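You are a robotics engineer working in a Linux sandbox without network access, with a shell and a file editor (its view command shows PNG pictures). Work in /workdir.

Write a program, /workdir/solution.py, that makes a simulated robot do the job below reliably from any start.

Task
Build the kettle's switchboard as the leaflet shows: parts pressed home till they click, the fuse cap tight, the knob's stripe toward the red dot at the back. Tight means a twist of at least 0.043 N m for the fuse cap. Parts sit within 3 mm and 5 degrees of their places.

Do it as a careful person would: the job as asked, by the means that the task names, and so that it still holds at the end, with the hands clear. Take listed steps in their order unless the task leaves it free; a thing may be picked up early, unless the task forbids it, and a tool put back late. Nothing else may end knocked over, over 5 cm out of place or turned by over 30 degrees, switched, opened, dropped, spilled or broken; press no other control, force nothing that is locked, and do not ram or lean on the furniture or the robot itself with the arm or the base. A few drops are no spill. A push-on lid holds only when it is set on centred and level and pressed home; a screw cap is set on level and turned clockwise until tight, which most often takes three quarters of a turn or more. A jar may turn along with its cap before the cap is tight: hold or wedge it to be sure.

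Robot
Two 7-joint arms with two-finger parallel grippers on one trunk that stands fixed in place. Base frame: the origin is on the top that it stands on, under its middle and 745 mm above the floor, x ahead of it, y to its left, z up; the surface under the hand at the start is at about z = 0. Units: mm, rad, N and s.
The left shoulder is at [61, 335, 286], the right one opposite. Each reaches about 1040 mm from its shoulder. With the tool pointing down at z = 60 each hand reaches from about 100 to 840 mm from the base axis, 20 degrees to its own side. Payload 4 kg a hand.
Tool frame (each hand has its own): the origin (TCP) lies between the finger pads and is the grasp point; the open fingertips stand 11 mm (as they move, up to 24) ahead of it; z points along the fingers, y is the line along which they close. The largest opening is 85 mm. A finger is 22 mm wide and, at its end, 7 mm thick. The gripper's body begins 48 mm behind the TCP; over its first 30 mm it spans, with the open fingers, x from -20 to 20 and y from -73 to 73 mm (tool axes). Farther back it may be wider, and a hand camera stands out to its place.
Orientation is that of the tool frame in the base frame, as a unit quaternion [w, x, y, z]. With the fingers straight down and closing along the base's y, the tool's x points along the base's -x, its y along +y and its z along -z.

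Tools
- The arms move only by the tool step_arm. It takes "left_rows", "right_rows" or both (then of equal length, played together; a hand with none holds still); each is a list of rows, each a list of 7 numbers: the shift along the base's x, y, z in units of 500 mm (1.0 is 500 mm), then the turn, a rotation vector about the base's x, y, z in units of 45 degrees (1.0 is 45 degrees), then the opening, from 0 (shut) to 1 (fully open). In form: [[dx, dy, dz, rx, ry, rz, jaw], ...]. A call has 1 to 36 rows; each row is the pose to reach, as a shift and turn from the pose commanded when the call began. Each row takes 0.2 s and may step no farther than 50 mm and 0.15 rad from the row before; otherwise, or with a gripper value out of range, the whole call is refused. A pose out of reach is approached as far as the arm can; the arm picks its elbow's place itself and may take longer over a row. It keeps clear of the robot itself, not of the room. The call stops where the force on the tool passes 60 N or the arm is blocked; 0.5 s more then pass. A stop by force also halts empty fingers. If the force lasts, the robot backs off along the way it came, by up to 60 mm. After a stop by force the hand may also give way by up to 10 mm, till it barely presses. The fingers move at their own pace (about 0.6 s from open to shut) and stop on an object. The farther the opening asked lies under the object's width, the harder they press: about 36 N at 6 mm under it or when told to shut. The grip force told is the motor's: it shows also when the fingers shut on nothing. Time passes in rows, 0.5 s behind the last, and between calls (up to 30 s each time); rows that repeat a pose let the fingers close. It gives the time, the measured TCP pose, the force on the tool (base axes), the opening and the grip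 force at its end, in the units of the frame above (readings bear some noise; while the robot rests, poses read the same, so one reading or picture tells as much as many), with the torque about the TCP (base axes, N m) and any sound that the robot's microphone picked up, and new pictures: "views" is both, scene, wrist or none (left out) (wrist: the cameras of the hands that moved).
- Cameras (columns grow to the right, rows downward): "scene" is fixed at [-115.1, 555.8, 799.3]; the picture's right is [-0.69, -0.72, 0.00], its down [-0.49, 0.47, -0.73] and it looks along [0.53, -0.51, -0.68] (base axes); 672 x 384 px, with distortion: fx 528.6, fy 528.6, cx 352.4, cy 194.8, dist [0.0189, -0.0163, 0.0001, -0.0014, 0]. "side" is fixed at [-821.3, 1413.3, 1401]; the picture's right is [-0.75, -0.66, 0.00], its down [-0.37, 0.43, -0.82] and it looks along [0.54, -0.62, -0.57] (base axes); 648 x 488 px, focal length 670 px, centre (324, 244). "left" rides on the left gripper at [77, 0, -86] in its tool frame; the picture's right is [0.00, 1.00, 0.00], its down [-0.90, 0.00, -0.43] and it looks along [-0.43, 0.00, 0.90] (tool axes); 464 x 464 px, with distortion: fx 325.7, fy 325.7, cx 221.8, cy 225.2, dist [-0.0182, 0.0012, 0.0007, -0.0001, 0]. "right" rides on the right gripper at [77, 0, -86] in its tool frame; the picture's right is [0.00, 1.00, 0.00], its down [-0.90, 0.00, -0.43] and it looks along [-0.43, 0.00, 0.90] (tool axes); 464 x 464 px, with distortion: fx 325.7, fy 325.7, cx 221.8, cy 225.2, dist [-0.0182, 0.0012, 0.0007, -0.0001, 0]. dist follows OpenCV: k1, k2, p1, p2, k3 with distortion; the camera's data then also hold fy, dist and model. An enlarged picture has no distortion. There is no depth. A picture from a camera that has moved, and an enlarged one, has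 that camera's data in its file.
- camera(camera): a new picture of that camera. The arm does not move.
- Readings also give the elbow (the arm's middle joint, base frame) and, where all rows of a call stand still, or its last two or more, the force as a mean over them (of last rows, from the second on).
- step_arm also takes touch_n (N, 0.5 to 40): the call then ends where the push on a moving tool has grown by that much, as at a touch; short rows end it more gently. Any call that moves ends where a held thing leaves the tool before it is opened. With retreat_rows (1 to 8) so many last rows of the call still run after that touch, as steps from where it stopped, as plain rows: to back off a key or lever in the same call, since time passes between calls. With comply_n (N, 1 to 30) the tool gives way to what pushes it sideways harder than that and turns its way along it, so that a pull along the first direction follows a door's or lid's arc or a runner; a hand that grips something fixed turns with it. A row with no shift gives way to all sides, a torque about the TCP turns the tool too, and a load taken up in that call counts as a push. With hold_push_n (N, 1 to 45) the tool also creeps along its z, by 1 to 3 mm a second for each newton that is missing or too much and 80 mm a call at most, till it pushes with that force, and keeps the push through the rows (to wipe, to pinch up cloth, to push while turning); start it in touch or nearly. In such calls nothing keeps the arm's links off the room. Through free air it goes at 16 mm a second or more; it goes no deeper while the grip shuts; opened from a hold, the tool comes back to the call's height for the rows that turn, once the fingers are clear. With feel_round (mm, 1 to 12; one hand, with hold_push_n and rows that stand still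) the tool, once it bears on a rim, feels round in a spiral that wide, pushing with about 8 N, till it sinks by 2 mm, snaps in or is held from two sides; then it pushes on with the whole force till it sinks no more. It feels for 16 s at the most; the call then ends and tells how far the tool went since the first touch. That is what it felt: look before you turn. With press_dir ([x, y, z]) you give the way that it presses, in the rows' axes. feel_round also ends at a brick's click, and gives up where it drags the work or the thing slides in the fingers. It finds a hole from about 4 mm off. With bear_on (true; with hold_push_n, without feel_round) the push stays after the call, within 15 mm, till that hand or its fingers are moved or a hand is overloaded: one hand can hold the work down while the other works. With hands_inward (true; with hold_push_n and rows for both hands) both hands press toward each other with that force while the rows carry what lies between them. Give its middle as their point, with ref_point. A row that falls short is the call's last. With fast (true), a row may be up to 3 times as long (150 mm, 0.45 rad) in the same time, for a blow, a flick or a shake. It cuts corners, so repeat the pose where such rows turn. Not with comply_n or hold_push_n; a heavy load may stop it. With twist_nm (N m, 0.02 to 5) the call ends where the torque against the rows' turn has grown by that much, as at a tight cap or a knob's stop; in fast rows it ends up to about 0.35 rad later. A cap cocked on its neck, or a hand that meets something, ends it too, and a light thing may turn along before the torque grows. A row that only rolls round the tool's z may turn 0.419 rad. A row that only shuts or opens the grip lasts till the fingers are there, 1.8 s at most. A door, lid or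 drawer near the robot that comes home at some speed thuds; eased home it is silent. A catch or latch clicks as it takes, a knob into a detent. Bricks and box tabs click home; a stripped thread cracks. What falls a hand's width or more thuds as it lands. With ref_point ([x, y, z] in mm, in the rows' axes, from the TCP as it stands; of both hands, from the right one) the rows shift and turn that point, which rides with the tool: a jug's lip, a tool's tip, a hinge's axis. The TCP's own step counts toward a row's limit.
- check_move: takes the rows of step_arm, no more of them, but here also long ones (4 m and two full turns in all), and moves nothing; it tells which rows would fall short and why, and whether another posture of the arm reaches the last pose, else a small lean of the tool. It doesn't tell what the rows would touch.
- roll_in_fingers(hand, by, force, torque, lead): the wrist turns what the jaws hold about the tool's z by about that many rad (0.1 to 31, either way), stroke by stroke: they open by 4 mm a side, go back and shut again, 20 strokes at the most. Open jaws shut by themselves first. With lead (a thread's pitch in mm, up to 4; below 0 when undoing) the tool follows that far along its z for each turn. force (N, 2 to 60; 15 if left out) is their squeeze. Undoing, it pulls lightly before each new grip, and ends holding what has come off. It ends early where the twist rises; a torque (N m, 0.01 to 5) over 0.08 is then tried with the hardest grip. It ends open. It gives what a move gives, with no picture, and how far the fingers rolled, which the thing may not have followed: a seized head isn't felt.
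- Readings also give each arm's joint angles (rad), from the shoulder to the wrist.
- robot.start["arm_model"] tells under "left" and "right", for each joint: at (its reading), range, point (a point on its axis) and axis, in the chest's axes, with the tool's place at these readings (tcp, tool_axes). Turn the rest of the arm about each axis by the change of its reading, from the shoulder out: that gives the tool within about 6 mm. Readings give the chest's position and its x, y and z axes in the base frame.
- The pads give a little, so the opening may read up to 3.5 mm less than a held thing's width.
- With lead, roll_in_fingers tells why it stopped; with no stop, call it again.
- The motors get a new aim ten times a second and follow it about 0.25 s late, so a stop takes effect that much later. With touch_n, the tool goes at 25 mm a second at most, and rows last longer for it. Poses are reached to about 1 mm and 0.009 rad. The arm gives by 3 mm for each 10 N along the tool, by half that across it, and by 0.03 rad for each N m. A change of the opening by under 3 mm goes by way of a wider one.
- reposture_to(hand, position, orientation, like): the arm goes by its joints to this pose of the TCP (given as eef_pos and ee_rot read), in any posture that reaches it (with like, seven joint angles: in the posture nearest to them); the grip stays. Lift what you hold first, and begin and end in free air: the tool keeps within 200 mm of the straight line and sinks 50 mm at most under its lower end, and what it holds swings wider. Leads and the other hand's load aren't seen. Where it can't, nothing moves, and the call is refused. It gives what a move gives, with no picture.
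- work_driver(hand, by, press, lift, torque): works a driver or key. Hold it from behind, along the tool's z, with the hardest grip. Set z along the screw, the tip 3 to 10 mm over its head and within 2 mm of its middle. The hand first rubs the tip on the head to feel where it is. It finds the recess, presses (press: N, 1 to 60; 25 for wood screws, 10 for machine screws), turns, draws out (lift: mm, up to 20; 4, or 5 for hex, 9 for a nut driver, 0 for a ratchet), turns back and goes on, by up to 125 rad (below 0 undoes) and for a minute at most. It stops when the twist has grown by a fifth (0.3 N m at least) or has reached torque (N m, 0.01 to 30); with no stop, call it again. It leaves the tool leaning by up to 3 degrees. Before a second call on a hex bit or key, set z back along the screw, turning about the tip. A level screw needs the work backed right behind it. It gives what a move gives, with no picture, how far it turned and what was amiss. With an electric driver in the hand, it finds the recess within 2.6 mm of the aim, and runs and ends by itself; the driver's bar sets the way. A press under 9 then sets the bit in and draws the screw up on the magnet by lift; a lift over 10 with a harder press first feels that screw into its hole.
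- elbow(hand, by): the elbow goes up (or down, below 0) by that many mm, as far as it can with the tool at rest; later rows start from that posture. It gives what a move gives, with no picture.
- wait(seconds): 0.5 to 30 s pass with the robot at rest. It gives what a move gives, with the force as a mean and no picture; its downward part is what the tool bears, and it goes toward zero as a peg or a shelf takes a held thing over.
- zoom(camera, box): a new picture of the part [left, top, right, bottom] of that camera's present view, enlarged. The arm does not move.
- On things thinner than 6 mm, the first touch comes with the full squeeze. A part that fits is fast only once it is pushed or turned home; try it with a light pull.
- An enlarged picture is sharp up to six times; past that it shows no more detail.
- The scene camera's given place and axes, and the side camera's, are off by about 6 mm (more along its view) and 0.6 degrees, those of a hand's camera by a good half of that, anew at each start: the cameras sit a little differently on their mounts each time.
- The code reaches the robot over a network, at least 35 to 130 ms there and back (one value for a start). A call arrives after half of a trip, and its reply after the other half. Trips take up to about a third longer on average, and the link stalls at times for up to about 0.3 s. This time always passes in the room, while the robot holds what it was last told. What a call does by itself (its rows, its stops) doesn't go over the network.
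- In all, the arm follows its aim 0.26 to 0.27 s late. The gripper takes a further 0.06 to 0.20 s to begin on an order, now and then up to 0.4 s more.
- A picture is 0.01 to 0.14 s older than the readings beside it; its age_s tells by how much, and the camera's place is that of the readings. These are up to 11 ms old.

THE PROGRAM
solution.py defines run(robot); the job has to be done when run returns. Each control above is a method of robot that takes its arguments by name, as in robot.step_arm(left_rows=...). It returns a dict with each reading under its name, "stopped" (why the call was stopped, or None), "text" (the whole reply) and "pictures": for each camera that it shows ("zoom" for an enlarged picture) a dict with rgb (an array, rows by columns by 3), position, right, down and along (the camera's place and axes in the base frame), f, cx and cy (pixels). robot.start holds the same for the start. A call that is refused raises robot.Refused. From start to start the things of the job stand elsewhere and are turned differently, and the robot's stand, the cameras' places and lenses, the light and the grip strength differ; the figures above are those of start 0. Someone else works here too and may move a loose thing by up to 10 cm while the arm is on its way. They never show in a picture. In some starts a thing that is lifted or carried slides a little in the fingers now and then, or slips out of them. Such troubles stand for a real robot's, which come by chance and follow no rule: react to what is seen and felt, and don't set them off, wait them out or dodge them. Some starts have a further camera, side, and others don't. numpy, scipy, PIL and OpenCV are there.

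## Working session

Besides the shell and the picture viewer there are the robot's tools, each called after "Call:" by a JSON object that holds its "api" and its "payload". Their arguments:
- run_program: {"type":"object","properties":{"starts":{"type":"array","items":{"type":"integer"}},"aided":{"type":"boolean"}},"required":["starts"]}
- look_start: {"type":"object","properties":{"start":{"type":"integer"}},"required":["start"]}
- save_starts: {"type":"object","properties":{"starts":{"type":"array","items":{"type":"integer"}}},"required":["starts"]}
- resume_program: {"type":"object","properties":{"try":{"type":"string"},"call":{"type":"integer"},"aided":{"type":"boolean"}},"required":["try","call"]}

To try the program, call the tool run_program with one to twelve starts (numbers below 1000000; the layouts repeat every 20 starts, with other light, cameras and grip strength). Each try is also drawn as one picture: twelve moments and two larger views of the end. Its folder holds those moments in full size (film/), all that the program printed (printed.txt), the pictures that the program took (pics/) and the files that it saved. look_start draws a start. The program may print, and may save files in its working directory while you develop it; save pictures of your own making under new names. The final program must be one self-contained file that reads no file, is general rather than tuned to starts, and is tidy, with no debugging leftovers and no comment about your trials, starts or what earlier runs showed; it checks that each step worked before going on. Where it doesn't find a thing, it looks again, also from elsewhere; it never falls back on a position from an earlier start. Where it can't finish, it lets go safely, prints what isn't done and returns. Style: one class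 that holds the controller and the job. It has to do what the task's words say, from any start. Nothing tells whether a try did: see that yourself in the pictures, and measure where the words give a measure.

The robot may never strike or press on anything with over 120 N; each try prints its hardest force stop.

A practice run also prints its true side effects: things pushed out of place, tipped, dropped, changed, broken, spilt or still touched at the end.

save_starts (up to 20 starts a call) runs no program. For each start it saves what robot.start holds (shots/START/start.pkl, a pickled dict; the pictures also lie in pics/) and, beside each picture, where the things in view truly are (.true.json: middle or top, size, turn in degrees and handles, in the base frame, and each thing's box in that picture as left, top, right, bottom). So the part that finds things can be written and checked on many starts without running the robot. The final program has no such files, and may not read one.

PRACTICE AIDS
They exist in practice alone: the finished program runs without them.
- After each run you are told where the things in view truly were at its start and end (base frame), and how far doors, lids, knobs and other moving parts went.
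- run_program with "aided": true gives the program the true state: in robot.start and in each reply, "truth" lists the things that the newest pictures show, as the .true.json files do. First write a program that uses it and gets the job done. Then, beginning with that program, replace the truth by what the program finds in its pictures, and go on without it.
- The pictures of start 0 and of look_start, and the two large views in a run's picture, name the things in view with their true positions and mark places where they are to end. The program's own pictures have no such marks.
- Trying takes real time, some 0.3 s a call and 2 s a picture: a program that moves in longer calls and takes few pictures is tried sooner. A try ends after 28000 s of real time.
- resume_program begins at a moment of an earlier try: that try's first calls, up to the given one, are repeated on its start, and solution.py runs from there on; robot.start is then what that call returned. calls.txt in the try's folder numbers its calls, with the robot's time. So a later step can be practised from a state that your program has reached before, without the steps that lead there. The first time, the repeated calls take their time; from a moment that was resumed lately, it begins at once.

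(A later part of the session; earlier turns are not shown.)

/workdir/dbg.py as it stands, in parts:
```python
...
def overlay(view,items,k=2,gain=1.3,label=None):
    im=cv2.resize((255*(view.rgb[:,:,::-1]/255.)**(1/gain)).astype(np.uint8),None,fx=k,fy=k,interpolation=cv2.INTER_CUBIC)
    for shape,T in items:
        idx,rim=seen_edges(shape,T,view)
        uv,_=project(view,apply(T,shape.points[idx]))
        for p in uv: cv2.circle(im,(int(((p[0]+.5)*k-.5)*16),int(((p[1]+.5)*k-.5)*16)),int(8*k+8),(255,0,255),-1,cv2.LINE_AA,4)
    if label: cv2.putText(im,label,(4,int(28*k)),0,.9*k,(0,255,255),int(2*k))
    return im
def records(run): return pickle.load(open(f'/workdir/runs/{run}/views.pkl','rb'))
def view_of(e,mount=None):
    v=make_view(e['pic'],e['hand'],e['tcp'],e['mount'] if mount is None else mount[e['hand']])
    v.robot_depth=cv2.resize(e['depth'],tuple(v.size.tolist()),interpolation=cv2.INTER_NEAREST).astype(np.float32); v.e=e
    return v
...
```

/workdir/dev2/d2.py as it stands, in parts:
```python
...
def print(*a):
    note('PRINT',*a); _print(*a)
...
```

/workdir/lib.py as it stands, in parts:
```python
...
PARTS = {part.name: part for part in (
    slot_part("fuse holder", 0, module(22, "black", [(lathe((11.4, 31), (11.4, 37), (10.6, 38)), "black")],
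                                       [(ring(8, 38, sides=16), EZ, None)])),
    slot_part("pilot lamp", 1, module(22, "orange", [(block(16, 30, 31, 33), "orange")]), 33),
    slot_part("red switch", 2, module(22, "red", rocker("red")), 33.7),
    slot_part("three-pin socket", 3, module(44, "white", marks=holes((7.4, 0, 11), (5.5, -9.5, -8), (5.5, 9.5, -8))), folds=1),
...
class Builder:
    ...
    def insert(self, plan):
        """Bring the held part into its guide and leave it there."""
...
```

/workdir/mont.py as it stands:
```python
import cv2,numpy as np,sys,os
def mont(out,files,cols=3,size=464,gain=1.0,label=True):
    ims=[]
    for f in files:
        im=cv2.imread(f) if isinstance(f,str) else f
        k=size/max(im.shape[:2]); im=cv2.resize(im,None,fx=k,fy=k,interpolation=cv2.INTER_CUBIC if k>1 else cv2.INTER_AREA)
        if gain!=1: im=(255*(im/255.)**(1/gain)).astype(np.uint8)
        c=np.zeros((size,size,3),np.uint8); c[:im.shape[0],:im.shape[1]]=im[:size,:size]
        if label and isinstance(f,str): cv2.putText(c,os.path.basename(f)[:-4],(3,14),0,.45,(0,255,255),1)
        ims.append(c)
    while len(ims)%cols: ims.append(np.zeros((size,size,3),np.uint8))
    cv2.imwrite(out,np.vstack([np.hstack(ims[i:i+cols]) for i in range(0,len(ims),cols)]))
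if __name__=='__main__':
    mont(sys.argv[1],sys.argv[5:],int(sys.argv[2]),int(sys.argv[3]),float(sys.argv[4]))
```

```bash
cd /workdir; sed -e 's/ q=\[[^]]*\]//' runs/019_start0/log.txt | cut -c1-230 | sed -n '1,135p'
```

```text
#1 t=0.9 cpu=0.0 step left 1 survey<g  p=[470.8, 453.6, 329.4] F=[0.9, -0.4, 0.0] M=[-0.01, 0.01, -0.01] w=85.5 
#2 t=1.8 cpu=0.0 step right 1 survey<g  p=[376.2, 8.0, 349.7] F=[-0.1, 0.5, 0.2] M=[-0.01, 0.01, -0.03] w=85.1 
#3 t=6.9 cpu=0.4 step left 20 travel<park  p=[348.4, 449.9, 304.8] F=[-0.1, 0.7, 0.4] M=[0.0, 0.01, 0.0] w=85.5 
#4 t=8.2 cpu=0.0 step left 3 travel<park  p=[330.9, 451.2, 299.5] F=[-0.3, 1.3, -0.1] M=[-0.01, -0.01, 0.02] w=85.5 
#5 t=13.1 cpu=0.3 step right 20 travel<park  p=[336.0, -390.4, 307.6] F=[0.1, 0.1, 0.0] M=[0.02, 0.03, 0.01] w=85.1 
#6 t=14.4 cpu=0.0 step right 3 travel<park  p=[329.5, -450.4, 299.9] F=[0.4, 0.4, -0.7] M=[-0.02, 0.03, -0.03] w=85.1 
#7 t=17.5 cpu=0.1 step left 8 travel<go  p=[396.0, 121.1, 320.8] F=[0.1, 0.4, -0.6] M=[0.01, 0.04, 0.02] w=85.5 
#8 cpu=0.0 zoom left v0 find_workplace None None
#9 t=20.8 cpu=0.1 step left 8 travel<park  p=[332.9, 451.1, 299.7] F=[0.3, 0.8, -0.1] M=[-0.03, 0.02, 0.0] w=85.5 
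#10 t=23.8 cpu=0.1 step right 7 travel<go  p=[396.3, -160.4, 318.4] F=[-0.3, 0.0, 0.2] M=[0.02, -0.04, 0.0] w=85.1 
#11 cpu=0.0 zoom right v1 find_workplace None None
#12 t=30.3 cpu=4.7 step right 1 travel<go  p=[396.2, -158.9, 318.3] F=[-0.9, -0.6, -0.3] M=[0.01, -0.06, 0.02] w=85.1 
#13 cpu=0.0 zoom right v2 calibrate_cameras [385. -15.  59.] 340
#14 t=32.3 cpu=0.1 step right 5 travel<go  p=[369.0, -13.4, 203.2] F=[-0.9, -0.3, 0.8] M=[0.01, -0.02, 0.02] w=85.1 
#15 cpu=0.0 zoom right v3 calibrate_cameras None None
#16 t=35.7 cpu=0.1 step right 12 travel<go  p=[385.0, -11.2, 183.8] F=[-0.2, 0.4, -0.2] M=[0.01, 0.02, -0.04] w=85.1 
#17 cpu=0.0 zoom right v4 calibrate_cameras None None
#18 t=39.2 cpu=0.1 step right 12 travel<park  p=[332.8, -451.2, 301.0] F=[0.3, -0.3, 0.3] M=[-0.01, 0.0, 0.02] w=85.1 
#19 t=42.3 cpu=0.1 step left 8 travel<go  p=[398.0, 121.1, 319.6] F=[-0.2, 0.3, -0.3] M=[-0.02, 0.04, -0.03] w=85.5 
#20 cpu=0.0 zoom left v5 calibrate_cameras [385. -15.  59.] 340
#21 t=44.1 cpu=0.1 step left 4 travel<go  p=[369.9, -13.5, 202.5] F=[0.5, -1.0, -0.3] M=[0.0, 0.03, 0.01] w=85.5 
#22 cpu=0.0 zoom left v6 calibrate_cameras None None
#23 t=48.3 cpu=0.1 step left 12 travel<go  p=[385.2, -18.4, 183.8] F=[0.2, -0.5, -0.4] M=[0.01, 0.0, 0.01] w=85.5 
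#24 cpu=0.0 zoom left v7 calibrate_cameras None None
>> survey board [340.4, -9.8, 9.0] tilt 0.0 yaw -90.0 case [380.1, -10.1, 59.0] tilt 0.0 yaw -90.0 leaflet [515.1, -109.7, -0.0] tilt 0.0 yaw -89.9
#25 t=53.2 cpu=1.6 step left 12 travel<go  p=[396.4, 380.2, 320.9] F=[-0.3, 0.0, -0.2] M=[0.02, 0.03, 0.01] w=85.5 
#26 cpu=0.0 zoom left v8 scan None None
#27 cpu=0.0 zoom left v9 check_places [435. 300.  27.] 90
#28 cpu=0.1 zoom left v10 scan [531. 170.  20.] 90
#29 cpu=0.0 zoom left v11 scan [491. 312.  20.] 96.02929337646825
#30 cpu=0.0 zoom left v12 scan [484. 384.  20.] 92.17990760075028
#31 cpu=0.0 zoom left v13 scan [419. 326.  20.] 90
#32 cpu=0.0 zoom left v14 scan [387. 135.  20.] 90.26629208026586
#33 cpu=0.0 zoom left v15 scan [378. 100.  20.] 90
#34 cpu=0.0 zoom left v16 scan [288.  88.  20.] 90
#35 cpu=0.0 zoom left v17 scan [200. 209.  20.] 90
#36 t=57.5 cpu=0.1 step left 6 travel<go  p=[395.0, 120.7, 321.3] F=[-0.6, -0.3, -0.7] M=[-0.01, -0.01, -0.01] w=85.5 
#37 cpu=0.0 zoom left v18 scan None None
#38 cpu=0.0 zoom left v19 check_places [435. 300.  27.] 90
#39 cpu=0.0 zoom left v20 scan [532. 170.  20.] 90
#40 cpu=0.0 zoom left v21 scan [487. 349.  20.] 162.53996039586943
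#41 cpu=0.0 zoom left v22 scan [457. 351.  20.] 90
#42 cpu=0.0 zoom left v23 scan [438. 282.  20.] 90
#43 cpu=0.0 zoom left v24 scan [421. 326.  20.] 90
#44 cpu=0.0 zoom left v25 scan [287.  90.  20.] 90
#45 cpu=0.0 zoom left v26 scan [287.  27.  20.] 97.11068514213707
#46 cpu=0.0 zoom left v27 scan [286. -21.  20.] 90
#47 cpu=0.0 zoom left v28 scan [237.  88.  20.] 90
#48 cpu=0.0 zoom left v29 scan [236.  -2.  20.] 125.6500597401931
#49 cpu=0.0 zoom left v30 scan [199. 210.  20.] 90
#50 t=61.7 cpu=0.1 step left 4 travel<go  p=[222.9, 119.6, 343.9] F=[-0.2, 0.4, -0.3] M=[-0.01, -0.03, -0.01] w=85.5 
#51 cpu=0.0 zoom left v31 scan None None
#52 cpu=0.0 zoom left v32 scan [275.  57.  20.] 90
#53 cpu=0.0 zoom left v33 scan [ 257. -121.   20.] 90
#54 cpu=0.0 zoom left v34 scan [247. -75.  20.] 90
#55 cpu=0.0 zoom left v35 scan [228.  69.  20.] 102.49023534711885
#56 cpu=0.0 zoom left v36 scan [ 236. -107.   20.] 90
#57 cpu=0.0 zoom left v37 scan [195. 210.  20.] 90
#58 t=65.0 cpu=0.1 step left 6 travel<go  p=[220.5, 377.3, 343.3] F=[-0.2, -0.1, 0.2] M=[-0.01, -0.04, -0.01] w=85.5 
#59 cpu=0.0 zoom left v38 scan None None
#60 cpu=0.0 zoom left v39 scan [263. 116.  20.] 90
#61 cpu=0.0 zoom left v40 scan [196. 202.  20.] 91.49945148454168
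#62 t=67.3 cpu=0.1 step left 4 travel<park  p=[329.6, 449.0, 298.7] F=[-1.0, 0.0, -0.6] M=[0.0, -0.01, 0.04] w=85.5 
#63 t=68.8 cpu=0.1 step right 4 travel<go  p=[397.0, -419.0, 319.8] F=[0.3, 0.3, -1.1] M=[-0.02, 0.02, -0.03] w=85.1 
#64 cpu=0.0 zoom right v41 scan None None
#65 cpu=0.0 zoom right v42 check_places [ 433. -330.   35.] 90
#66 cpu=0.6 zoom right v43 scan [ 478. -358.   20.] 90
#67 cpu=0.0 zoom right v44 scan [ 445. -248.   20.] 94.90898131053316
#68 cpu=0.0 zoom right v45 scan [ 367. -154.   20.] 94.44200596032046
#69 cpu=0.0 zoom right v46 scan [ 341. -202.   20.] 90
#70 cpu=0.0 zoom right v47 scan [ 288. -392.   20.] 90
#71 t=72.9 cpu=0.1 step right 6 travel<go  p=[397.5, -159.0, 319.6] F=[0.2, 0.6, -0.1] M=[-0.04, -0.02, -0.01] w=85.1 
#72 cpu=0.0 zoom right v48 scan None None
#73 cpu=0.0 zoom right v49 check_places [ 433. -330.   35.] 90
#74 cpu=0.0 zoom right v50 scan [ 478. -369.   20.] 90
#75 cpu=0.0 zoom right v51 scan [ 444. -259.   20.] 93.86677575959101
#76 cpu=0.0 zoom right v52 scan [ 397. -153.   20.] 90
#77 cpu=0.0 zoom right v53 scan [ 340. -230.   20.] 90
#78 cpu=0.0 zoom right v54 scan [ 287. -114.   20.] 90
#79 cpu=0.0 zoom right v55 scan [287. -78.  20.] 90
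#80 cpu=0.0 zoom right v56 scan [ 218. -216.   20.] 90
#81 cpu=0.0 zoom right v57 scan [237. -25.  20.] 90
#82 cpu=0.0 zoom right v58 scan [ 237. -109.   20.] 90
#83 t=76.8 cpu=0.1 step right 4 travel<go  p=[221.7, -159.9, 343.7] F=[-0.5, 0.3, -0.1] M=[-0.01, -0.06, -0.01] w=85.1 
#84 cpu=0.0 zoom right v59 scan None None
#85 cpu=0.0 zoom right v60 scan [ 344. -230.   20.] 90
#86 cpu=0.0 zoom right v61 scan [ 283. -385.   20.] 90
#87 cpu=0.0 zoom right v62 scan [280.  47.  20.] 90
#88 cpu=0.0 zoom right v63 scan [240.  61.  20.] 90
#89 cpu=0.0 zoom right v64 scan [ 234. -120.   20.] 90
#90 cpu=0.0 zoom right v65 scan [ 221. -216.   20.] 90
#91 cpu=0.0 zoom right v66 scan [229.  30.  20.] 90
#92 cpu=0.0 zoom right v67 scan [-60. 194.  20.] 90
#93 t=80.9 cpu=0.1 step right 6 travel<go  p=[220.3, -421.6, 342.8] F=[0.0, 1.0, 1.3] M=[-0.05, -0.02, 0.01] w=85.1 
#94 cpu=0.0 zoom right v68 scan None None
#95 cpu=0.0 zoom right v69 scan [ 345. -222.   20.] 90
#96 cpu=0.0 zoom right v70 scan [ 284. -392.   20.] 90
#97 cpu=0.0 zoom right v71 scan [ 224. -211.   20.] 90
#98 cpu=0.0 zoom right v72 scan [ 196. -272.   20.] 90
#99 cpu=0.0 zoom right v73 scan [-58. -83.  20.] 126.39542299472723
>> search fuse holder cover frame [254.5, -9.8, 16.7] tilt 1.0 yaw -89.9; timer unit [442.8, -254.4, 9.0] tilt 0.0 yaw 47.7; three-pin socket [489.3, 315.5, 9.0] tilt 0.0 yaw 87.8; two-pin socket [483.2, 385.2, -0.0] tilt 0.0 yaw 
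>> plan fuse holder right cost 0.33 w 22 spare 18 grasp [0.0, 0.0, 42.0] r[0.0, 0.0, 90.0] slant 0 seat [380.0, 90.7, 49.0] tilt 0.0 yaw 90.0
#100 t=116.5 cpu=56.8 step right 17 travel<go  p=[531.4, 168.9, 88.3] F=[0.2, 0.6, -0.4] M=[-0.02, -0.03, -0.02] w=40.1 
#101 cpu=0.0 zoom right v74 look_at_part [531. 170.  19.] 92.0
>> look_at_part fuse holder sup 0.81 col 0.73 [530.4, 169.2, -0.0] tilt 0.0 yaw 128.7 moved [1.1 0.1]
#102 t=117.9 cpu=0.2 step right 1 move_exactly<pick  p=[530.3, 169.4, 68.2] F=[0.2, 0.3, -0.5] M=[0.0, 0.01, 0.02] w=40.1 
#103 t=121.0 cpu=0.0 step right 12 feel_way<pick {'touch_n': 6} p=[530.8, 170.4, 41.6] F=[0.4, -0.4, 0.2] M=[-0.02, -0.02, 0.01] w=40.1 
#104 t=121.8 cpu=0.0 step right 1 move_exactly<settle  p=[530.4, 168.4, 42.2] F=[0.1, -0.6, 1.3] M=[0.01, 0.05, -0.02] w=40.1 
#105 t=122.7 cpu=0.0 step right 1 move_exactly<settle  p=[529.3, 169.7, 42.0] F=[0.6, -0.5, -0.2] M=[0.0, 0.04, 0.0] w=40.1 
#106 t=123.5 cpu=0.0 step right 1 move_exactly<settle  p=[530.3, 168.4, 41.6] F=[-0.5, -0.2, -0.4] M=[-0.02, -0.01, -0.01] w=40.1 
#107 t=124.4 cpu=0.0 step right 1 move_exactly<settle  p=[530.5, 170.0, 41.7] F=[-0.3, -0.3, 0.0] M=[0.0, 0.0, -0.02] w=40.1 
#108 t=125.4 cpu=0.0 step right 1 grip<pick  p=[530.5, 169.9, 41.4] F=[0.1, 0.2, -0.8] M=[-0.03, -0.02, -0.02] w=22.1 
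#109 t=126.9 cpu=0.0 step right 4 pick<advance  p=[530.8, 169.9, 72.6] F=[0.7, -0.4, -0.9] M=[-0.01, 0.0, 0.01] w=22.1 
#110 t=129.4 cpu=0.1 step right 5 travel<carry  p=[377.6, 92.8, 142.3] F=[-0.1, -0.1, 0.4] M=[-0.03, -0.01, 0.0] w=22.1 
#111 cpu=0.0 zoom right v75 sight None None
>> sight_held [0.24, 0.6, -41.41] r[-0.1, 0.1, -90.0] sure True at [377.2, 92.2, 100.9] tilt 0.2 yaw 90.1
>> sight_case True [379.58 -10.06  59.  ] -89.96
#112 t=131.8 cpu=0.5 step right 1 move_exactly<insert  p=[379.7, 89.9, 139.7] F=[0.2, 0.0, -0.3] M=[-0.02, -0.01, -0.01] w=22.1 
#113 t=134.0 cpu=0.0 step right 8 feel_way<insert {'touch_n': 6} p=[383.0, 91.6, 104.1] F=[0.4, -0.4, 0.1] M=[0.0, -0.02, 0.02] w=22.1 
#114 cpu=0.0 zoom right v76 sight None None
#115 cpu=0.0 zoom right v77 sight [383.  91.  82.] 80
>> sight_held [0.72, 0.45, -41.42] r[-0.1, 0.0, -90.0] sure True at [382.5, 91.1, 62.7] tilt 0.4 yaw 90.1
>> sight_case True [379.72 -10.12  59.  ] -89.91
#116 t=135.8 cpu=0.5 step right 1 move_exactly<settle  p=[380.2, 89.9, 103.5] F=[0.4, 1.0, 0.0] M=[-0.06, -0.01, -0.06] w=22.1 
#117 t=136.7 cpu=0.0 step right 1 move_exactly<settle  p=[380.0, 91.8, 103.0] F=[-0.7, -1.3, 0.3] M=[-0.02, 0.01, -0.01] w=22.1 
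#118 t=137.5 cpu=0.0 step right 1 move_exactly<settle  p=[380.7, 90.6, 102.8] F=[0.3, -0.5, -0.4] M=[-0.03, -0.05, -0.02] w=22.1 
#119 t=138.4 cpu=0.0 step right 1 move_exactly<settle  p=[380.1, 91.4, 102.6] F=[-0.2, 1.2, 0.9] M=[0.01, 0.03, 0.06] w=22.1 
#120 t=140.8 cpu=0.0 step right 9 feel_way<insert {'touch_n': 5} p=[379.9, 91.0, 90.6] F=[-0.1, -0.5, 0.6] M=[0.0, 0.0, -0.01] w=22.1 
#121 t=141.9 cpu=0.0 step right 1 grip<let_go  p=[379.8, 90.9, 90.1] F=[-0.8, 0.3, -0.3] M=[0.0, -0.01, -0.01] w=28.8 
#122 t=143.3 cpu=0.0 step right 4 back_off<stand_over  p=[380.2, 91.1, 134.3] F=[0.0, -0.7, -0.5] M=[0.01, -0.01, 0.02] w=28.8 
#123 t=146.8 cpu=0.4 step right 12 travel<go  p=[379.6, 90.8, 142.1] F=[-0.6, -0.1, -0.4] M=[0.0, 0.01, -0.01] w=21.6 
#124 t=148.1 cpu=0.0 step right 3 move_exactly<stand_over  p=[379.7, 89.5, 115.8] F=[-0.2, 0.4, 0.3] M=[-0.02, -0.02, 0.0] w=21.6 
#125 t=148.9 cpu=0.0 step right 1 move_exactly<settle  p=[379.9, 91.1, 117.3] F=[0.4, -0.3, -0.4] M=[0.0, -0.01, 0.04] w=21.6 
#126 t=149.8 cpu=0.0 step right 1 move_exactly<settle  p=[379.3, 91.3, 117.0] F=[0.4, 0.3, 0.0] M=[-0.03, 0.02, 0.01] w=21.6 
#127 t=153.4 cpu=0.0 step right 15 feel_way<press {'touch_n': 25} p=[379.5, 91.6, 94.0] F=[-1.4, -2.5, 11.7] M=[-0.09, 0.06, -0.04] w=22.0 heard: snap
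```

```bash
cd /workdir; cat > lg.sh <<'EOF'
# usage: lg.sh run from to
sed -e 's/ q=\[[^]]*\]//' -e 's/ M=\[[^]]*\]//' -e 's/cpu=0\.[0-9] //' -e "s/{'touch_n': \([0-9.]*\)}/T\1/" -e 's/move_exactly/mx/' -e 's/step //' -e 's/, /,/g' runs/$1/log.txt | grep -v 'zoom' | awk -v a=$2 -v b=$3 '/^#/{n=substr($1,2)+0} n>=a&&n<=b' | cut -c1-${4:-220}
EOF
sh lg.sh 019_start0 127 215
```

```text
#127 t=153.4 right 15 feel_way<press T25 p=[379.5,91.6,94.0] F=[-1.4,-2.5,11.7] w=22.0 heard: snap
#128 t=154.9 right 4 press<advance  p=[380.7,90.3,117.3] F=[-0.3,0.2,0.1] w=21.6 
#129 t=155.9 right 2 advance<fit  p=[379.7,90.2,142.4] F=[0.2,-0.7,1.0] w=21.6 
>> sight_case True [380.37 -10.15  59.  ] -89.89
>> look_at_part fuse holder sup 0.78 col 0.86 [381.3,90.1,38.9] tilt 1.4 yaw -89.5 moved [1.2 1.4]
>> fit ========== fuse holder done
>> plan pilot lamp left cost 0.64 w 40 spare 18 grasp [7.0,-0.0,40.5] r[0.0,0.0,180.0] slant 0 seat [380.2,68.0,49.0] tilt 0.0 yaw -89.9
#132 t=163.8 cpu=4.0 right 13 travel<park  p=[329.0,-449.3,301.6] F=[-0.1,-0.1,1.3] w=21.6 
#133 t=168.7 left 16 travel<go  p=[227.1,-218.0,96.8] F=[-0.2,-1.2,-0.3] w=58.3 
>> look_at_part pilot lamp sup 0.68 col 0.81 [224.1,-213.8,9.0] tilt 0.0 yaw -63.5 moved [0.5 0.1]
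#135 t=170.9 left 2 mx<pick  p=[226.6,-221.1,75.6] F=[-0.3,-0.8,-0.3] w=58.3 
#136 t=174.0 left 12 feel_way<pick T6 p=[227.0,-221.3,48.6] F=[0.2,-0.4,0.2] w=58.3 
#137 t=174.9 left 1 mx<settle  p=[227.6,-220.4,49.7] F=[0.0,-0.1,-0.1] w=58.3 
#138 t=176.1 left 1 grip<pick  p=[227.7,-220.7,50.1] F=[-0.2,0.4,2.3] w=39.7 
#139 t=177.7 left 4 pick<advance  p=[228.9,-220.4,79.6] F=[-0.8,-1.5,-0.3] w=39.7 
#140 t=180.3 left 8 travel<carry  p=[381.9,59.5,142.1] F=[0.2,-0.7,0.0] w=39.7 
>> sight_held [8.13,0.4,-41.08] r[0.2,-0.0,-180.0] sure True at [381.4,67.6,101.0] tilt 0.1 yaw -89.9
>> sight_case True [379.99  -9.58  59.  ] -89.94
#142 t=181.9 left 1 mx<insert  p=[379.4,59.8,138.3] F=[-1.2,0.5,0.6] w=39.7 
#143 t=184.2 left 8 feel_way<insert T6 p=[380.1,62.3,104.6] F=[0.7,0.5,-1.0] w=39.7 
>> sight_held [9.91,-0.28,-43.16] r[1.3,-0.0,-180.0] sure False at [380.3,72.2,61.4] tilt 0.7 yaw -89.9
>> sight_case True [380.34  -9.58  59.  ] -90.04
#146 t=185.9 left 1 mx<settle  p=[379.8,59.1,106.2] F=[-0.1,0.5,-0.5] w=39.7 
#147 t=186.8 left 1 mx<settle  p=[379.5,58.9,103.8] F=[-0.4,0.6,-0.8] w=39.7 
#148 t=187.6 left 1 mx<settle  p=[380.1,59.6,105.5] F=[-0.1,-0.3,0.4] w=39.7 
#149 t=188.5 left 1 mx<settle  p=[380.5,59.7,104.6] F=[0.4,-0.3,0.3] w=39.7 
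#150 t=190.2 left 9 feel_way<insert T5 p=[380.9,58.3,100.0] F=[-1.0,-0.1,0.3] w=39.7 stopped in row 6 (left hand): the force on the tool changed by as much as was asked; the commanded pose now lies on the row's line,as f
#151 t=191.3 left 2 insert<advance  p=[380.6,58.7,104.0] F=[1.0,-0.2,-0.7] w=39.7 
>> sight_held [8.8,-0.06,-40.82] r[1.2,-0.0,-180.0] sure True at [380.7,66.7,63.0] tilt 0.3 yaw -90.1
>> sight_case True [380.17  -9.66  59.  ] -89.84
#154 t=193.1 left 1 mx<settle  p=[380.6,59.9,103.0] F=[0.6,0.9,-0.5] w=39.7 
#155 t=194.0 left 1 mx<settle  p=[379.6,60.7,101.8] F=[0.3,0.9,0.1] w=39.7 
#156 t=194.8 left 1 mx<settle  p=[379.8,60.8,101.8] F=[0.4,-0.1,0.1] w=39.7 
#157 t=195.7 left 1 mx<settle  p=[380.5,59.9,102.7] F=[-0.2,-0.9,-1.2] w=39.7 
#158 t=198.1 left 9 feel_way<insert T5 p=[379.6,61.2,90.4] F=[1.3,0.6,2.6] w=39.7 
#159 t=199.4 left 1 grip<let_go  p=[379.1,60.9,89.1] F=[-0.4,0.9,0.1] w=46.9 
#160 t=200.9 left 4 stand_over<press  p=[379.0,60.6,117.3] F=[0.2,0.3,-1.1] w=46.9 
#161 t=201.9 left 2 mx<stand_over  p=[379.9,68.2,119.7] F=[-0.6,-0.2,0.5] w=22.1 
#162 t=202.8 left 1 mx<settle  p=[379.7,67.9,118.2] F=[-0.3,-0.1,1.0] w=22.1 
#163 t=203.7 left 1 mx<settle  p=[380.9,69.6,119.9] F=[0.4,0.4,0.0] w=22.1 
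#164 t=204.5 left 1 mx<settle  p=[379.4,68.2,118.6] F=[-0.3,0.5,0.4] w=22.1 
#165 t=205.4 left 1 mx<settle  p=[380.1,68.9,118.9] F=[-0.4,0.1,0.3] w=22.1 
#166 t=209.0 left 15 feel_way<press T25 p=[381.4,67.5,95.6] F=[-1.2,0.6,16.1] w=22.6 heard: snap
#167 t=210.5 left 4 press<advance  p=[379.9,68.8,118.3] F=[0.1,-0.3,0.3] w=22.2 
#168 t=211.6 left 2 advance<fit  p=[380.6,67.9,144.3] F=[-0.8,-0.1,-0.7] w=22.2 
>> sight_case True [380.35  -9.97  59.  ] -90.08
>> look_at_part pilot lamp sup 0.69 col 0.52 [383.2,69.1,39.1] tilt 5.6 yaw -90.8 moved [2.9 5.7]
>> fit ========== pilot lamp done
>> plan red switch left cost 0.59 w 40 spare 18 grasp [-7.0,0.0,40.5] r[0.0,0.0,0.0] slant 0 seat [380.4,45.6,49.0] tilt 0.0 yaw 89.9
#171 t=218.3 cpu=3.2 left 10 travel<go  p=[335.1,-230.2,92.9] F=[-0.4,-0.1,1.0] w=57.8 
>> look_at_part red switch sup 0.68 col 0.87 [343.0,-227.8,9.0] tilt 0.0 yaw 13.9 moved [0.9 0.1]
#173 t=219.7 left 1 mx<pick  p=[336.7,-228.0,76.7] F=[0.8,0.0,-1.6] w=57.8 
#174 t=222.8 left 12 feel_way<pick T6 p=[335.6,-230.0,49.8] F=[-0.8,-1.0,0.0] w=57.8 
#175 t=223.6 left 1 mx<settle  p=[336.4,-229.8,49.4] F=[-0.7,0.1,-0.1] w=57.8 
#176 t=224.9 left 1 grip<pick  p=[336.5,-229.8,49.5] F=[0.7,-0.2,-0.2] w=40.0 
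#177 t=226.3 left 4 pick<advance  p=[337.3,-230.3,79.9] F=[0.1,0.2,-0.4] w=40.0 
#178 t=229.7 left 12 travel<carry  p=[379.6,38.1,139.9] F=[-0.5,0.1,0.3] w=40.0 
>> sight_held [8.82,0.04,-42.83] r[-0.0,-0.5,0.0] sure False at [379.6,46.9,97.1] tilt 0.5 yaw 90.0
>> sight_case True [380.63  -9.76  59.  ] -90.08
#180 t=231.3 left 1 mx<insert  p=[380.1,37.0,141.2] F=[-0.1,0.5,-0.4] w=40.0 
#181 t=233.6 left 8 feel_way<insert T6 p=[382.3,38.9,106.1] F=[0.0,1.1,-0.5] w=40.0 
>> sight_held [8.55,-0.04,-42.38] r[0.0,-0.5,-0.0] sure False at [382.2,46.9,63.6] tilt 0.3 yaw 90.0
>> sight_case True [380.21  -9.63  59.  ] -90.03
#184 t=235.5 left 1 mx<settle  p=[379.9,37.7,103.9] F=[0.3,-0.2,-1.2] w=40.0 
#185 t=236.3 left 1 mx<settle  p=[379.9,37.7,104.6] F=[-0.1,0.1,0.2] w=40.0 
#186 t=237.2 left 1 mx<settle  p=[379.9,37.8,104.4] F=[-0.2,0.8,0.4] w=40.0 
#187 t=238.1 left 1 mx<settle  p=[380.2,38.2,103.7] F=[-0.5,0.1,0.1] w=40.0 
#188 t=240.0 left 9 feel_way<insert T5 p=[380.8,37.6,99.3] F=[-0.1,0.2,0.0] w=40.0 stopped in row 6 (left hand): the force on the tool changed by as much as was asked; the commanded pose now lies on the row's line,as far
#189 t=241.1 left 2 insert<advance  p=[381.3,37.5,103.6] F=[-0.2,0.7,-0.4] w=40.0 
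>> sight_held [7.24,-0.46,-40.2] r[-0.0,-0.6,0.0] sure True at [381.7,44.2,63.3] tilt 0.2 yaw 90.2
>> sight_case True [380.42  -9.63  59.  ] -90.06
#192 t=243.1 left 1 mx<settle  p=[379.2,39.1,100.9] F=[0.4,-1.0,-0.5] w=40.0 
#193 t=244.0 left 1 mx<settle  p=[380.9,39.0,102.6] F=[-0.2,0.8,-0.7] w=40.0 
#194 t=244.8 left 1 mx<settle  p=[379.1,38.9,101.2] F=[0.2,0.7,0.0] w=40.0 
#195 t=245.7 left 1 mx<settle  p=[380.4,40.1,102.3] F=[-0.2,0.0,-0.6] w=40.0 
#196 t=248.2 left 9 feel_way<insert T5 p=[379.8,39.7,91.5] F=[0.5,1.9,4.0] w=40.0 
#197 t=249.2 left 2 insert<advance  p=[380.0,39.8,87.4] F=[-0.7,2.1,1.7] w=40.0 
#198 t=250.3 left 1 grip<let_go  p=[380.0,38.8,87.0] F=[-0.6,-0.4,-0.7] w=47.0 
#199 t=251.9 left 5 stand_over<press  p=[380.9,38.3,120.9] F=[-0.8,0.3,0.5] w=47.0 
#200 t=253.0 left 2 mx<stand_over  p=[379.5,46.4,118.9] F=[-0.5,-0.4,-0.9] w=21.9 
#201 t=253.8 left 1 mx<settle  p=[381.0,46.3,120.2] F=[0.1,0.3,0.2] w=21.9 
#202 t=254.8 left 1 mx<settle  p=[380.6,46.3,119.2] F=[0.7,0.1,-0.2] w=21.9 
#203 t=258.5 left 15 feel_way<press T25 p=[380.6,46.1,96.4] F=[-1.9,2.9,16.0] w=22.3 heard: snap
#204 t=259.9 left 4 press<advance  p=[380.3,46.1,121.1] F=[-0.3,-0.1,-0.8] w=22.0 
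#205 t=261.2 left 2 advance<fit  p=[381.4,45.9,144.6] F=[0.3,-0.2,0.1] w=22.0 
>> sight_case True [379.97  -9.7   59.  ] -89.99
>> look_at_part red switch sup 0.64 col 0.72 [381.8,46.5,39.0] tilt 4.0 yaw -90.1 moved [2. 4.]
>> fit ========== red switch done
>> plan three-pin socket left cost 0.32 w 40 spare 18 grasp [0.0,0.0,40.5] r[0.0,0.0,180.0] slant 0 seat [380.0,12.3,49.0] tilt 0.0 yaw -90.0
#208 t=269.3 cpu=2.8 left 20 travel<go  p=[474.3,281.4,101.5] F=[0.0,-0.1,-0.6] w=57.7 
#209 t=270.6 left 3 travel<go  p=[489.3,316.6,95.7] F=[-0.3,-0.4,-0.2] w=57.7 
>> look_at_part three-pin socket sup 0.92 col 0.87 [488.9,314.9,9.0] tilt 0.0 yaw 87.8 moved [0.8 0. ]
#211 t=271.9 left 1 mx<pick  p=[489.6,314.3,76.5] F=[-0.4,-0.7,0.4] w=57.7 
#212 t=275.0 left 12 feel_way<pick T6 p=[488.2,314.5,48.3] F=[0.2,-0.6,-1.2] w=57.7 
#213 t=275.8 left 1 mx<settle  p=[489.4,315.3,50.1] F=[0.6,-0.2,-0.3] w=57.7 
#214 t=276.7 left 1 mx<settle  p=[488.4,314.5,49.5] F=[-0.7,-0.2,-0.4] w=57.7 
#215 t=278.3 left 1 grip<pick  p=[488.2,314.8,49.2] F=[0.7,0.2,-0.8] w=40.0 
```

```bash
cd /workdir; sed -n '100,106p' runs/019_start0/calls.txt | cut -c1-400; ls runs/019_start0/pics | head -5; ls runs/019_start0/pics | wc -l; du -sh runs/019_start0; df -h /workdir | tail -1; sh lg.sh 019_start0 340 400 200
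```

```text
100 116.5 s step_arm
101 116.6 s zoom
102 117.9 s step_arm
103 121.0 s step_arm
104 121.8 s step_arm
105 122.7 s step_arm
106 123.5 s step_arm
000_left.json
000_left.png
000_right.json
000_right.png
000_scene.json
524
248M	runs/019_start0
/dev/vda        252G  3.1G   79G   4% /
#341 t=468.5 cpu=1.3 left 1 mx<insert  p=[380.6,-49.9,117.3] F=[-0.2,-0.1,-0.4] w=60.2 
#342 t=470.4 left 6 feel_way<insert T6 p=[380.7,-51.1,93.4] F=[-0.7,-0.9,0.0] w=60.2 
>> sight_held [40.26,0.66,-18.3] r[1.9,-0.0,-179.7] sure False at [379.9,-11.0,74.8] tilt 0.8 yaw -89.6
>> sight_case True [380.3   -9.46  59.  ] -89.98
#347 t=474.8 cpu=2.8 left 1 mx<settle  p=[380.5,-49.3,91.2] F=[0.0,-0.6,-1.3] w=60.2 
#348 t=475.7 left 1 mx<settle  p=[381.6,-49.2,92.4] F=[-0.1,-0.2,0.0] w=60.2 
#349 t=476.6 left 1 mx<settle  p=[380.8,-50.2,92.0] F=[0.8,-0.3,-0.3] w=60.2 
#350 t=477.6 left 1 mx<settle  p=[380.9,-48.5,91.5] F=[0.2,0.0,-0.5] w=60.2 
#351 t=479.8 left 7 feel_way<insert T5 p=[380.4,-49.1,81.8] F=[-1.2,0.2,2.9] w=60.2 
#352 t=481.1 left 1 grip<let_go  p=[380.3,-48.8,80.5] F=[0.6,-0.1,-0.1] w=66.8 
#353 t=482.3 left 3 stand_over<press  p=[380.8,-48.9,104.5] F=[0.1,-0.2,0.3] w=66.8 
#354 t=483.8 left 4 mx<stand_over  p=[379.8,-9.4,102.7] F=[0.2,0.0,0.7] w=44.9 
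#355 t=484.6 left 1 mx<settle  p=[380.4,-10.4,103.9] F=[-0.1,-0.3,-0.6] w=44.9 
#356 t=485.5 left 1 mx<settle  p=[380.6,-8.3,103.4] F=[-0.5,-0.2,0.1] w=44.9 
#357 t=486.4 left 1 mx<settle  p=[380.7,-10.0,104.7] F=[-0.5,-0.6,0.8] w=44.9 
#358 t=487.2 left 1 mx<settle  p=[379.5,-9.2,103.7] F=[-0.5,-0.4,0.5] w=44.9 
#359 t=490.3 left 12 feel_way<press T30 p=[381.3,-10.3,89.5] F=[-2.1,2.9,18.4] w=46.0 heard: snap
#360 t=491.7 left 3 press<advance  p=[379.8,-10.5,103.8] F=[0.3,-2.0,-0.1] w=44.6 
#361 t=492.8 left 2 advance<fit  p=[379.6,-10.0,128.4] F=[0.2,0.0,0.1] w=44.6 
>> sight_case True [380.55  -9.89  59.  ] -89.88
>> look_at_part cover frame sup 0.65 col 0.72 [380.3,-13.8,58.9] tilt 1.5 yaw -89.6 moved [3.9 1.6]
>> fit ========== cover frame done
#364 t=497.4 left 12 travel<go  p=[397.7,376.9,321.5] F=[0.4,-0.3,-0.1] w=44.6 
#369 t=501.3 left 6 travel<go  p=[396.1,120.6,318.3] F=[0.4,-0.1,0.2] w=44.6 
#376 t=505.1 left 4 travel<go  p=[224.5,119.0,342.8] F=[0.0,0.4,0.6] w=44.6 
#378 t=507.4 left 6 travel<go  p=[225.1,378.9,342.8] F=[0.1,-0.4,-0.3] w=44.6 
#381 t=510.2 left 4 travel<park  p=[328.8,449.7,300.1] F=[-0.2,0.5,0.2] w=44.6 
#382 t=511.8 right 4 travel<go  p=[397.0,-420.9,323.1] F=[0.4,0.0,0.3] w=22.1 
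#385 t=514.2 right 6 travel<go  p=[396.6,-161.1,324.2] F=[0.8,0.4,0.2] w=22.1 
#390 t=516.7 right 4 travel<go  p=[220.4,-161.8,345.6] F=[1.0,1.1,0.6] w=22.1 
#394 t=519.4 right 6 travel<go  p=[221.7,-421.6,346.5] F=[0.7,0.1,0.9] w=22.1 
>> search fuse night light [476.2,-361.4,9.0] tilt 0.0 yaw 72.2; timer knob [282.3,-394.0,-0.0] tilt 0.0 yaw -90.6; fuse cap [418.3,328.8,9.0] tilt 0.0 yaw -63.0; fuse [245.7,-165.9,9.9] tilt 15.8 yaw
>> plan fuse right cost 1.07 w 6 spare 18 grasp [0.0,0.0,46.32] r[-0.0,-0.0,-150.0] slant 16 seat [380.3,90.9,58.3] tilt 0.0 yaw 30.1
#398 t=549.1 cpu=24.9 right 13 travel<go  p=[229.5,-146.8,99.8] F=[0.6,-0.5,1.4] w=24.0 
>> look_at_part fuse sup 0.01 col -0.99 [233.7,-188.1,10.3] tilt 32.3 yaw 49.9 moved [25.2 21. ]
PRINT Trouble with the fuse: it is no longer where it was.
#400 t=551.7 right 4 back_off<recover  p=[220.6,-139.0,143.4] F=[-0.1,0.1,-0.1] w=24.0 
```

```bash
cd /workdir; cat > /tmp/v1.py <<'EOF'
from dbg import *
R=records('019_start0')
for i,e in enumerate(R):
    if 73<i<135: print(i,e['n'],e['who'],e['hand'],e['held'] and e['held'][0],e['size'],e['pic']['rgb'].shape,round(e['pic']['f']),[ (t['name'],t['centre']) for t in e['truth'] or [] if e['held'] and t['name']==e['held'][0]],e['tcp'])
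print(R[77]['truth'][0])
EOF
python3 - <<'EOF'
import sys; sys.path.insert(0,'/workdir'); exec(open('/tmp/v1.py').read())
EOF
```

```text
74 101 look_at_part right None 92.0 (464, 464, 3) 908 [] [531.4 168.9  88.3]
75 111 sight right fuse holder None (464, 464, 3) 320 [('fuse holder', [378.0, 93.0, 120.0])] [377.6  92.8 142.3]
76 114 sight right fuse holder None (464, 464, 3) 320 [('fuse holder', [383.0, 92.0, 82.0])] [383.   91.6 104.1]
77 115 sight right fuse holder 80 (464, 464, 3) 800 [('fuse holder', [383.0, 92.0, 82.0])] [383.   91.6 104.1]
78 130 confirm right None None (464, 464, 3) 320 [] [379.7  90.2 142.4]
79 131 look_at_part right None 92.0 (464, 464, 3) 979 [] [379.7  90.2 142.4]
80 134 look_at_part left None 92.0 (464, 464, 3) 876 [] [ 227.1 -218.    96.8]
81 141 sight left pilot lamp None (464, 464, 3) 320 [('pilot lamp', [382.0, 67.0, 118.0])] [381.9  59.5 142.1]
82 144 sight left pilot lamp None (464, 464, 3) 320 [('pilot lamp', [380.0, 70.0, 80.0])] [380.1  62.3 104.6]
83 145 sight left pilot lamp 80 (464, 464, 3) 770 [('pilot lamp', [380.0, 70.0, 80.0])] [380.1  62.3 104.6]
84 152 sight left pilot lamp None (464, 464, 3) 320 [('pilot lamp', [381.0, 66.0, 79.0])] [380.6  58.7 104. ]
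85 153 sight left pilot lamp 80 (464, 464, 3) 771 [('pilot lamp', [381.0, 66.0, 80.0])] [380.6  58.7 104. ]
86 169 confirm left None None (464, 464, 3) 320 [] [380.6  67.9 144.3]
87 170 look_at_part left None 92.0 (464, 464, 3) 948 [] [380.6  67.9 144.3]
88 172 look_at_part left None 92.0 (464, 464, 3) 861 [] [ 335.1 -230.2   92.9]
89 179 sight left red switch None (464, 464, 3) 320 [('red switch', [379.0, 44.0, 117.0])] [379.6  38.1 139.9]
90 182 sight left red switch None (464, 464, 3) 320 [('red switch', [382.0, 45.0, 83.0])] [382.3  38.9 106.1]
91 183 sight left red switch 80 (464, 464, 3) 779 [('red switch', [382.0, 45.0, 83.0])] [382.3  38.9 106.1]
92 190 sight left red switch None (464, 464, 3) 320 [('red switch', [381.0, 43.0, 80.0])] [381.3  37.5 103.6]
93 191 sight left red switch 80 (464, 464, 3) 762 [('red switch', [381.0, 43.0, 80.0])] [381.3  37.5 103.6]
94 206 confirm left None None (464, 464, 3) 320 [] [381.4  45.9 144.6]
95 207 look_at_part left None 92.0 (464, 464, 3) 942 [] [381.4  45.9 144.6]
96 210 look_at_part left None 97.2 (464, 464, 3) 819 [] [489.3 316.6  95.7]
97 219 sight left three-pin socket None (464, 464, 3) 320 [('three-pin socket', [381.0, 13.0, 117.0])] [380.9  13.4 141.7]
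98 222 sight left three-pin socket None (464, 464, 3) 320 [('three-pin socket', [379.0, 10.0, 78.0])] [379.2  10.6 102.5]
99 223 sight left three-pin socket 80 (464, 464, 3) 752 [('three-pin socket', [379.0, 10.0, 78.0])] [379.2  10.6 102.5]
100 239 confirm left None None (464, 464, 3) 320 [] [380.5  12.3 142.2]
101 240 look_at_part left None 97.2 (464, 464, 3) 891 [] [380.5  12.3 142.2]
102 243 look_at_part right None 92.0 (464, 464, 3) 902 [] [199.4 205.2  94.7]
103 250 sight right white switch None (464, 464, 3) 320 [('white switch', [378.0, -21.0, 120.0])] [378.2 -28.2 143.8]
104 253 sight right white switch None (464, 464, 3) 320 [('white switch', [380.0, -21.0, 80.0])] [380.  -27.6 103.6]
105 254 sight right white switch 80 (464, 464, 3) 793 [('white switch', [380.0, -21.0, 80.0])] [380.  -27.6 103.6]
106 269 confirm right None None (464, 464, 3) 320 [] [380.1 -22.  146.3]
107 270 look_at_part right None 92.0 (464, 464, 3) 1005 [] [380.1 -22.  146.3]
108 273 look_at_part left None 97.2 (464, 464, 3) 805 [] [483.  383.8  84.5]
109 281 sight left two-pin socket None (464, 464, 3) 320 [('two-pin socket', [379.0, -55.0, 114.0])] [378.9 -55.  140.1]
110 284 sight left two-pin socket None (464, 464, 3) 320 [('two-pin socket', [382.0, -56.0, 81.0])] [381.7 -55.9 106.5]
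111 285 sight left two-pin socket 80 (464, 464, 3) 764 [('two-pin socket', [382.0, -56.0, 81.0])] [381.7 -55.9 106.5]
112 298 confirm left None None (464, 464, 3) 320 [] [380.  -54.5 142. ]
113 299 look_at_part left None 97.2 (464, 464, 3) 886 [] [380.  -54.5 142. ]
114 301 look_at_part left None 97.2 (464, 464, 3) 784 [] [ 442.9 -253.6   93.1]
115 310 sight left timer unit None (464, 464, 3) 320 [('timer unit', [380.0, -100.0, 124.0])] [380.4 -99.9 143.5]
116 313 sight left timer unit None (464, 464, 3) 320 [('timer unit', [381.0, -101.0, 84.0])] [ 380.7 -100.8  103.6]
117 314 sight left timer unit 80 (464, 464, 3) 729 [('timer unit', [381.0, -101.0, 84.0])] [ 380.7 -100.8  103.6]
118 318 sight left timer unit None (464, 464, 3) 320 [('timer unit', [381.0, -100.0, 82.0])] [ 380.6 -100.1  102.3]
119 319 sight left timer unit 80 (464, 464, 3) 719 [('timer unit', [381.0, -100.0, 82.0])] [ 380.6 -100.1  102.3]
120 331 confirm left None None (464, 464, 3) 320 [] [379.6 -98.8 142.4]
121 332 look_at_part left None 97.2 (464, 464, 3) 866 [] [379.6 -98.8 142.4]
122 334 look_at_part left None 359.8 (464, 464, 3) 320 [] [254.4 -48.8  82.9]
123 340 sight left cover frame None (464, 464, 3) 320 [('cover frame', [379.0, -10.0, 109.0])] [380.  -50.  120.9]
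124 343 sight left cover frame None (464, 464, 3) 320 [('cover frame', [380.0, -12.0, 80.0])] [380.7 -51.1  93.4]
125 344 sight left cover frame 80 (464, 464, 3) 1020 [('cover frame', [380.0, -12.0, 80.0])] [380.7 -51.1  93.4]
126 345 sight left cover frame 80 (464, 464, 3) 794 [('cover frame', [380.0, -12.0, 80.0])] [380.7 -51.1  93.4]
127 346 sight left cover frame 80 (464, 464, 3) 562 [('cover frame', [380.0, -12.0, 80.0])] [380.7 -51.1  93.4]
128 362 confirm left None None (464, 464, 3) 320 [] [379.6 -10.  128.4]
129 363 look_at_part left None 359.8 (464, 464, 3) 320 [] [379.6 -10.  128.4]
130 365 scan left None None (464, 464, 3) 320 [] [397.7 376.9 321.5]
131 366 check_places left None 90 (464, 464, 3) 1905 [] [397.7 376.9 321.5]
132 367 scan left None 90 (464, 464, 3) 1874 [] [397.7 376.9 321.5]
133 368 scan left None 90 (464, 464, 3) 1868 [] [397.7 376.9 321.5]
134 370 scan left None None (464, 464, 3) 320 [] [396.1 120.6 318.3]
{'name': 'fuse', 'centre': [435.0, 300.0, 27.0], 'size': [6.0, 6.0, 35.0], 'yaw': -90.0, 'tilt': 0, 'foot_top_z': [9.0, 44.0]}
```

```bash
cd /workdir; cat > /tmp/v1.py <<'EOF'
from dbg import *
R=records('019_start0')
ims=[]
for i in (77,83,85,91,111,117,119,105,82,90,124,125):
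    e=R[i]; v=view_of(e); name,T=e['held']
    ims.append(overlay(v,[(PARTS[name].shape,v.tool@T)],1,1.3,str(i)))
cv2.imwrite('/tmp/a.png',np.vstack([np.hstack(ims[k:k+4]) for k in (0,4,8)]))
EOF
python3 - <<'EOF'
import sys; sys.path.insert(0,'/workdir'); exec(open('/tmp/v1.py').read())
EOF
```

```text
(no output)
```

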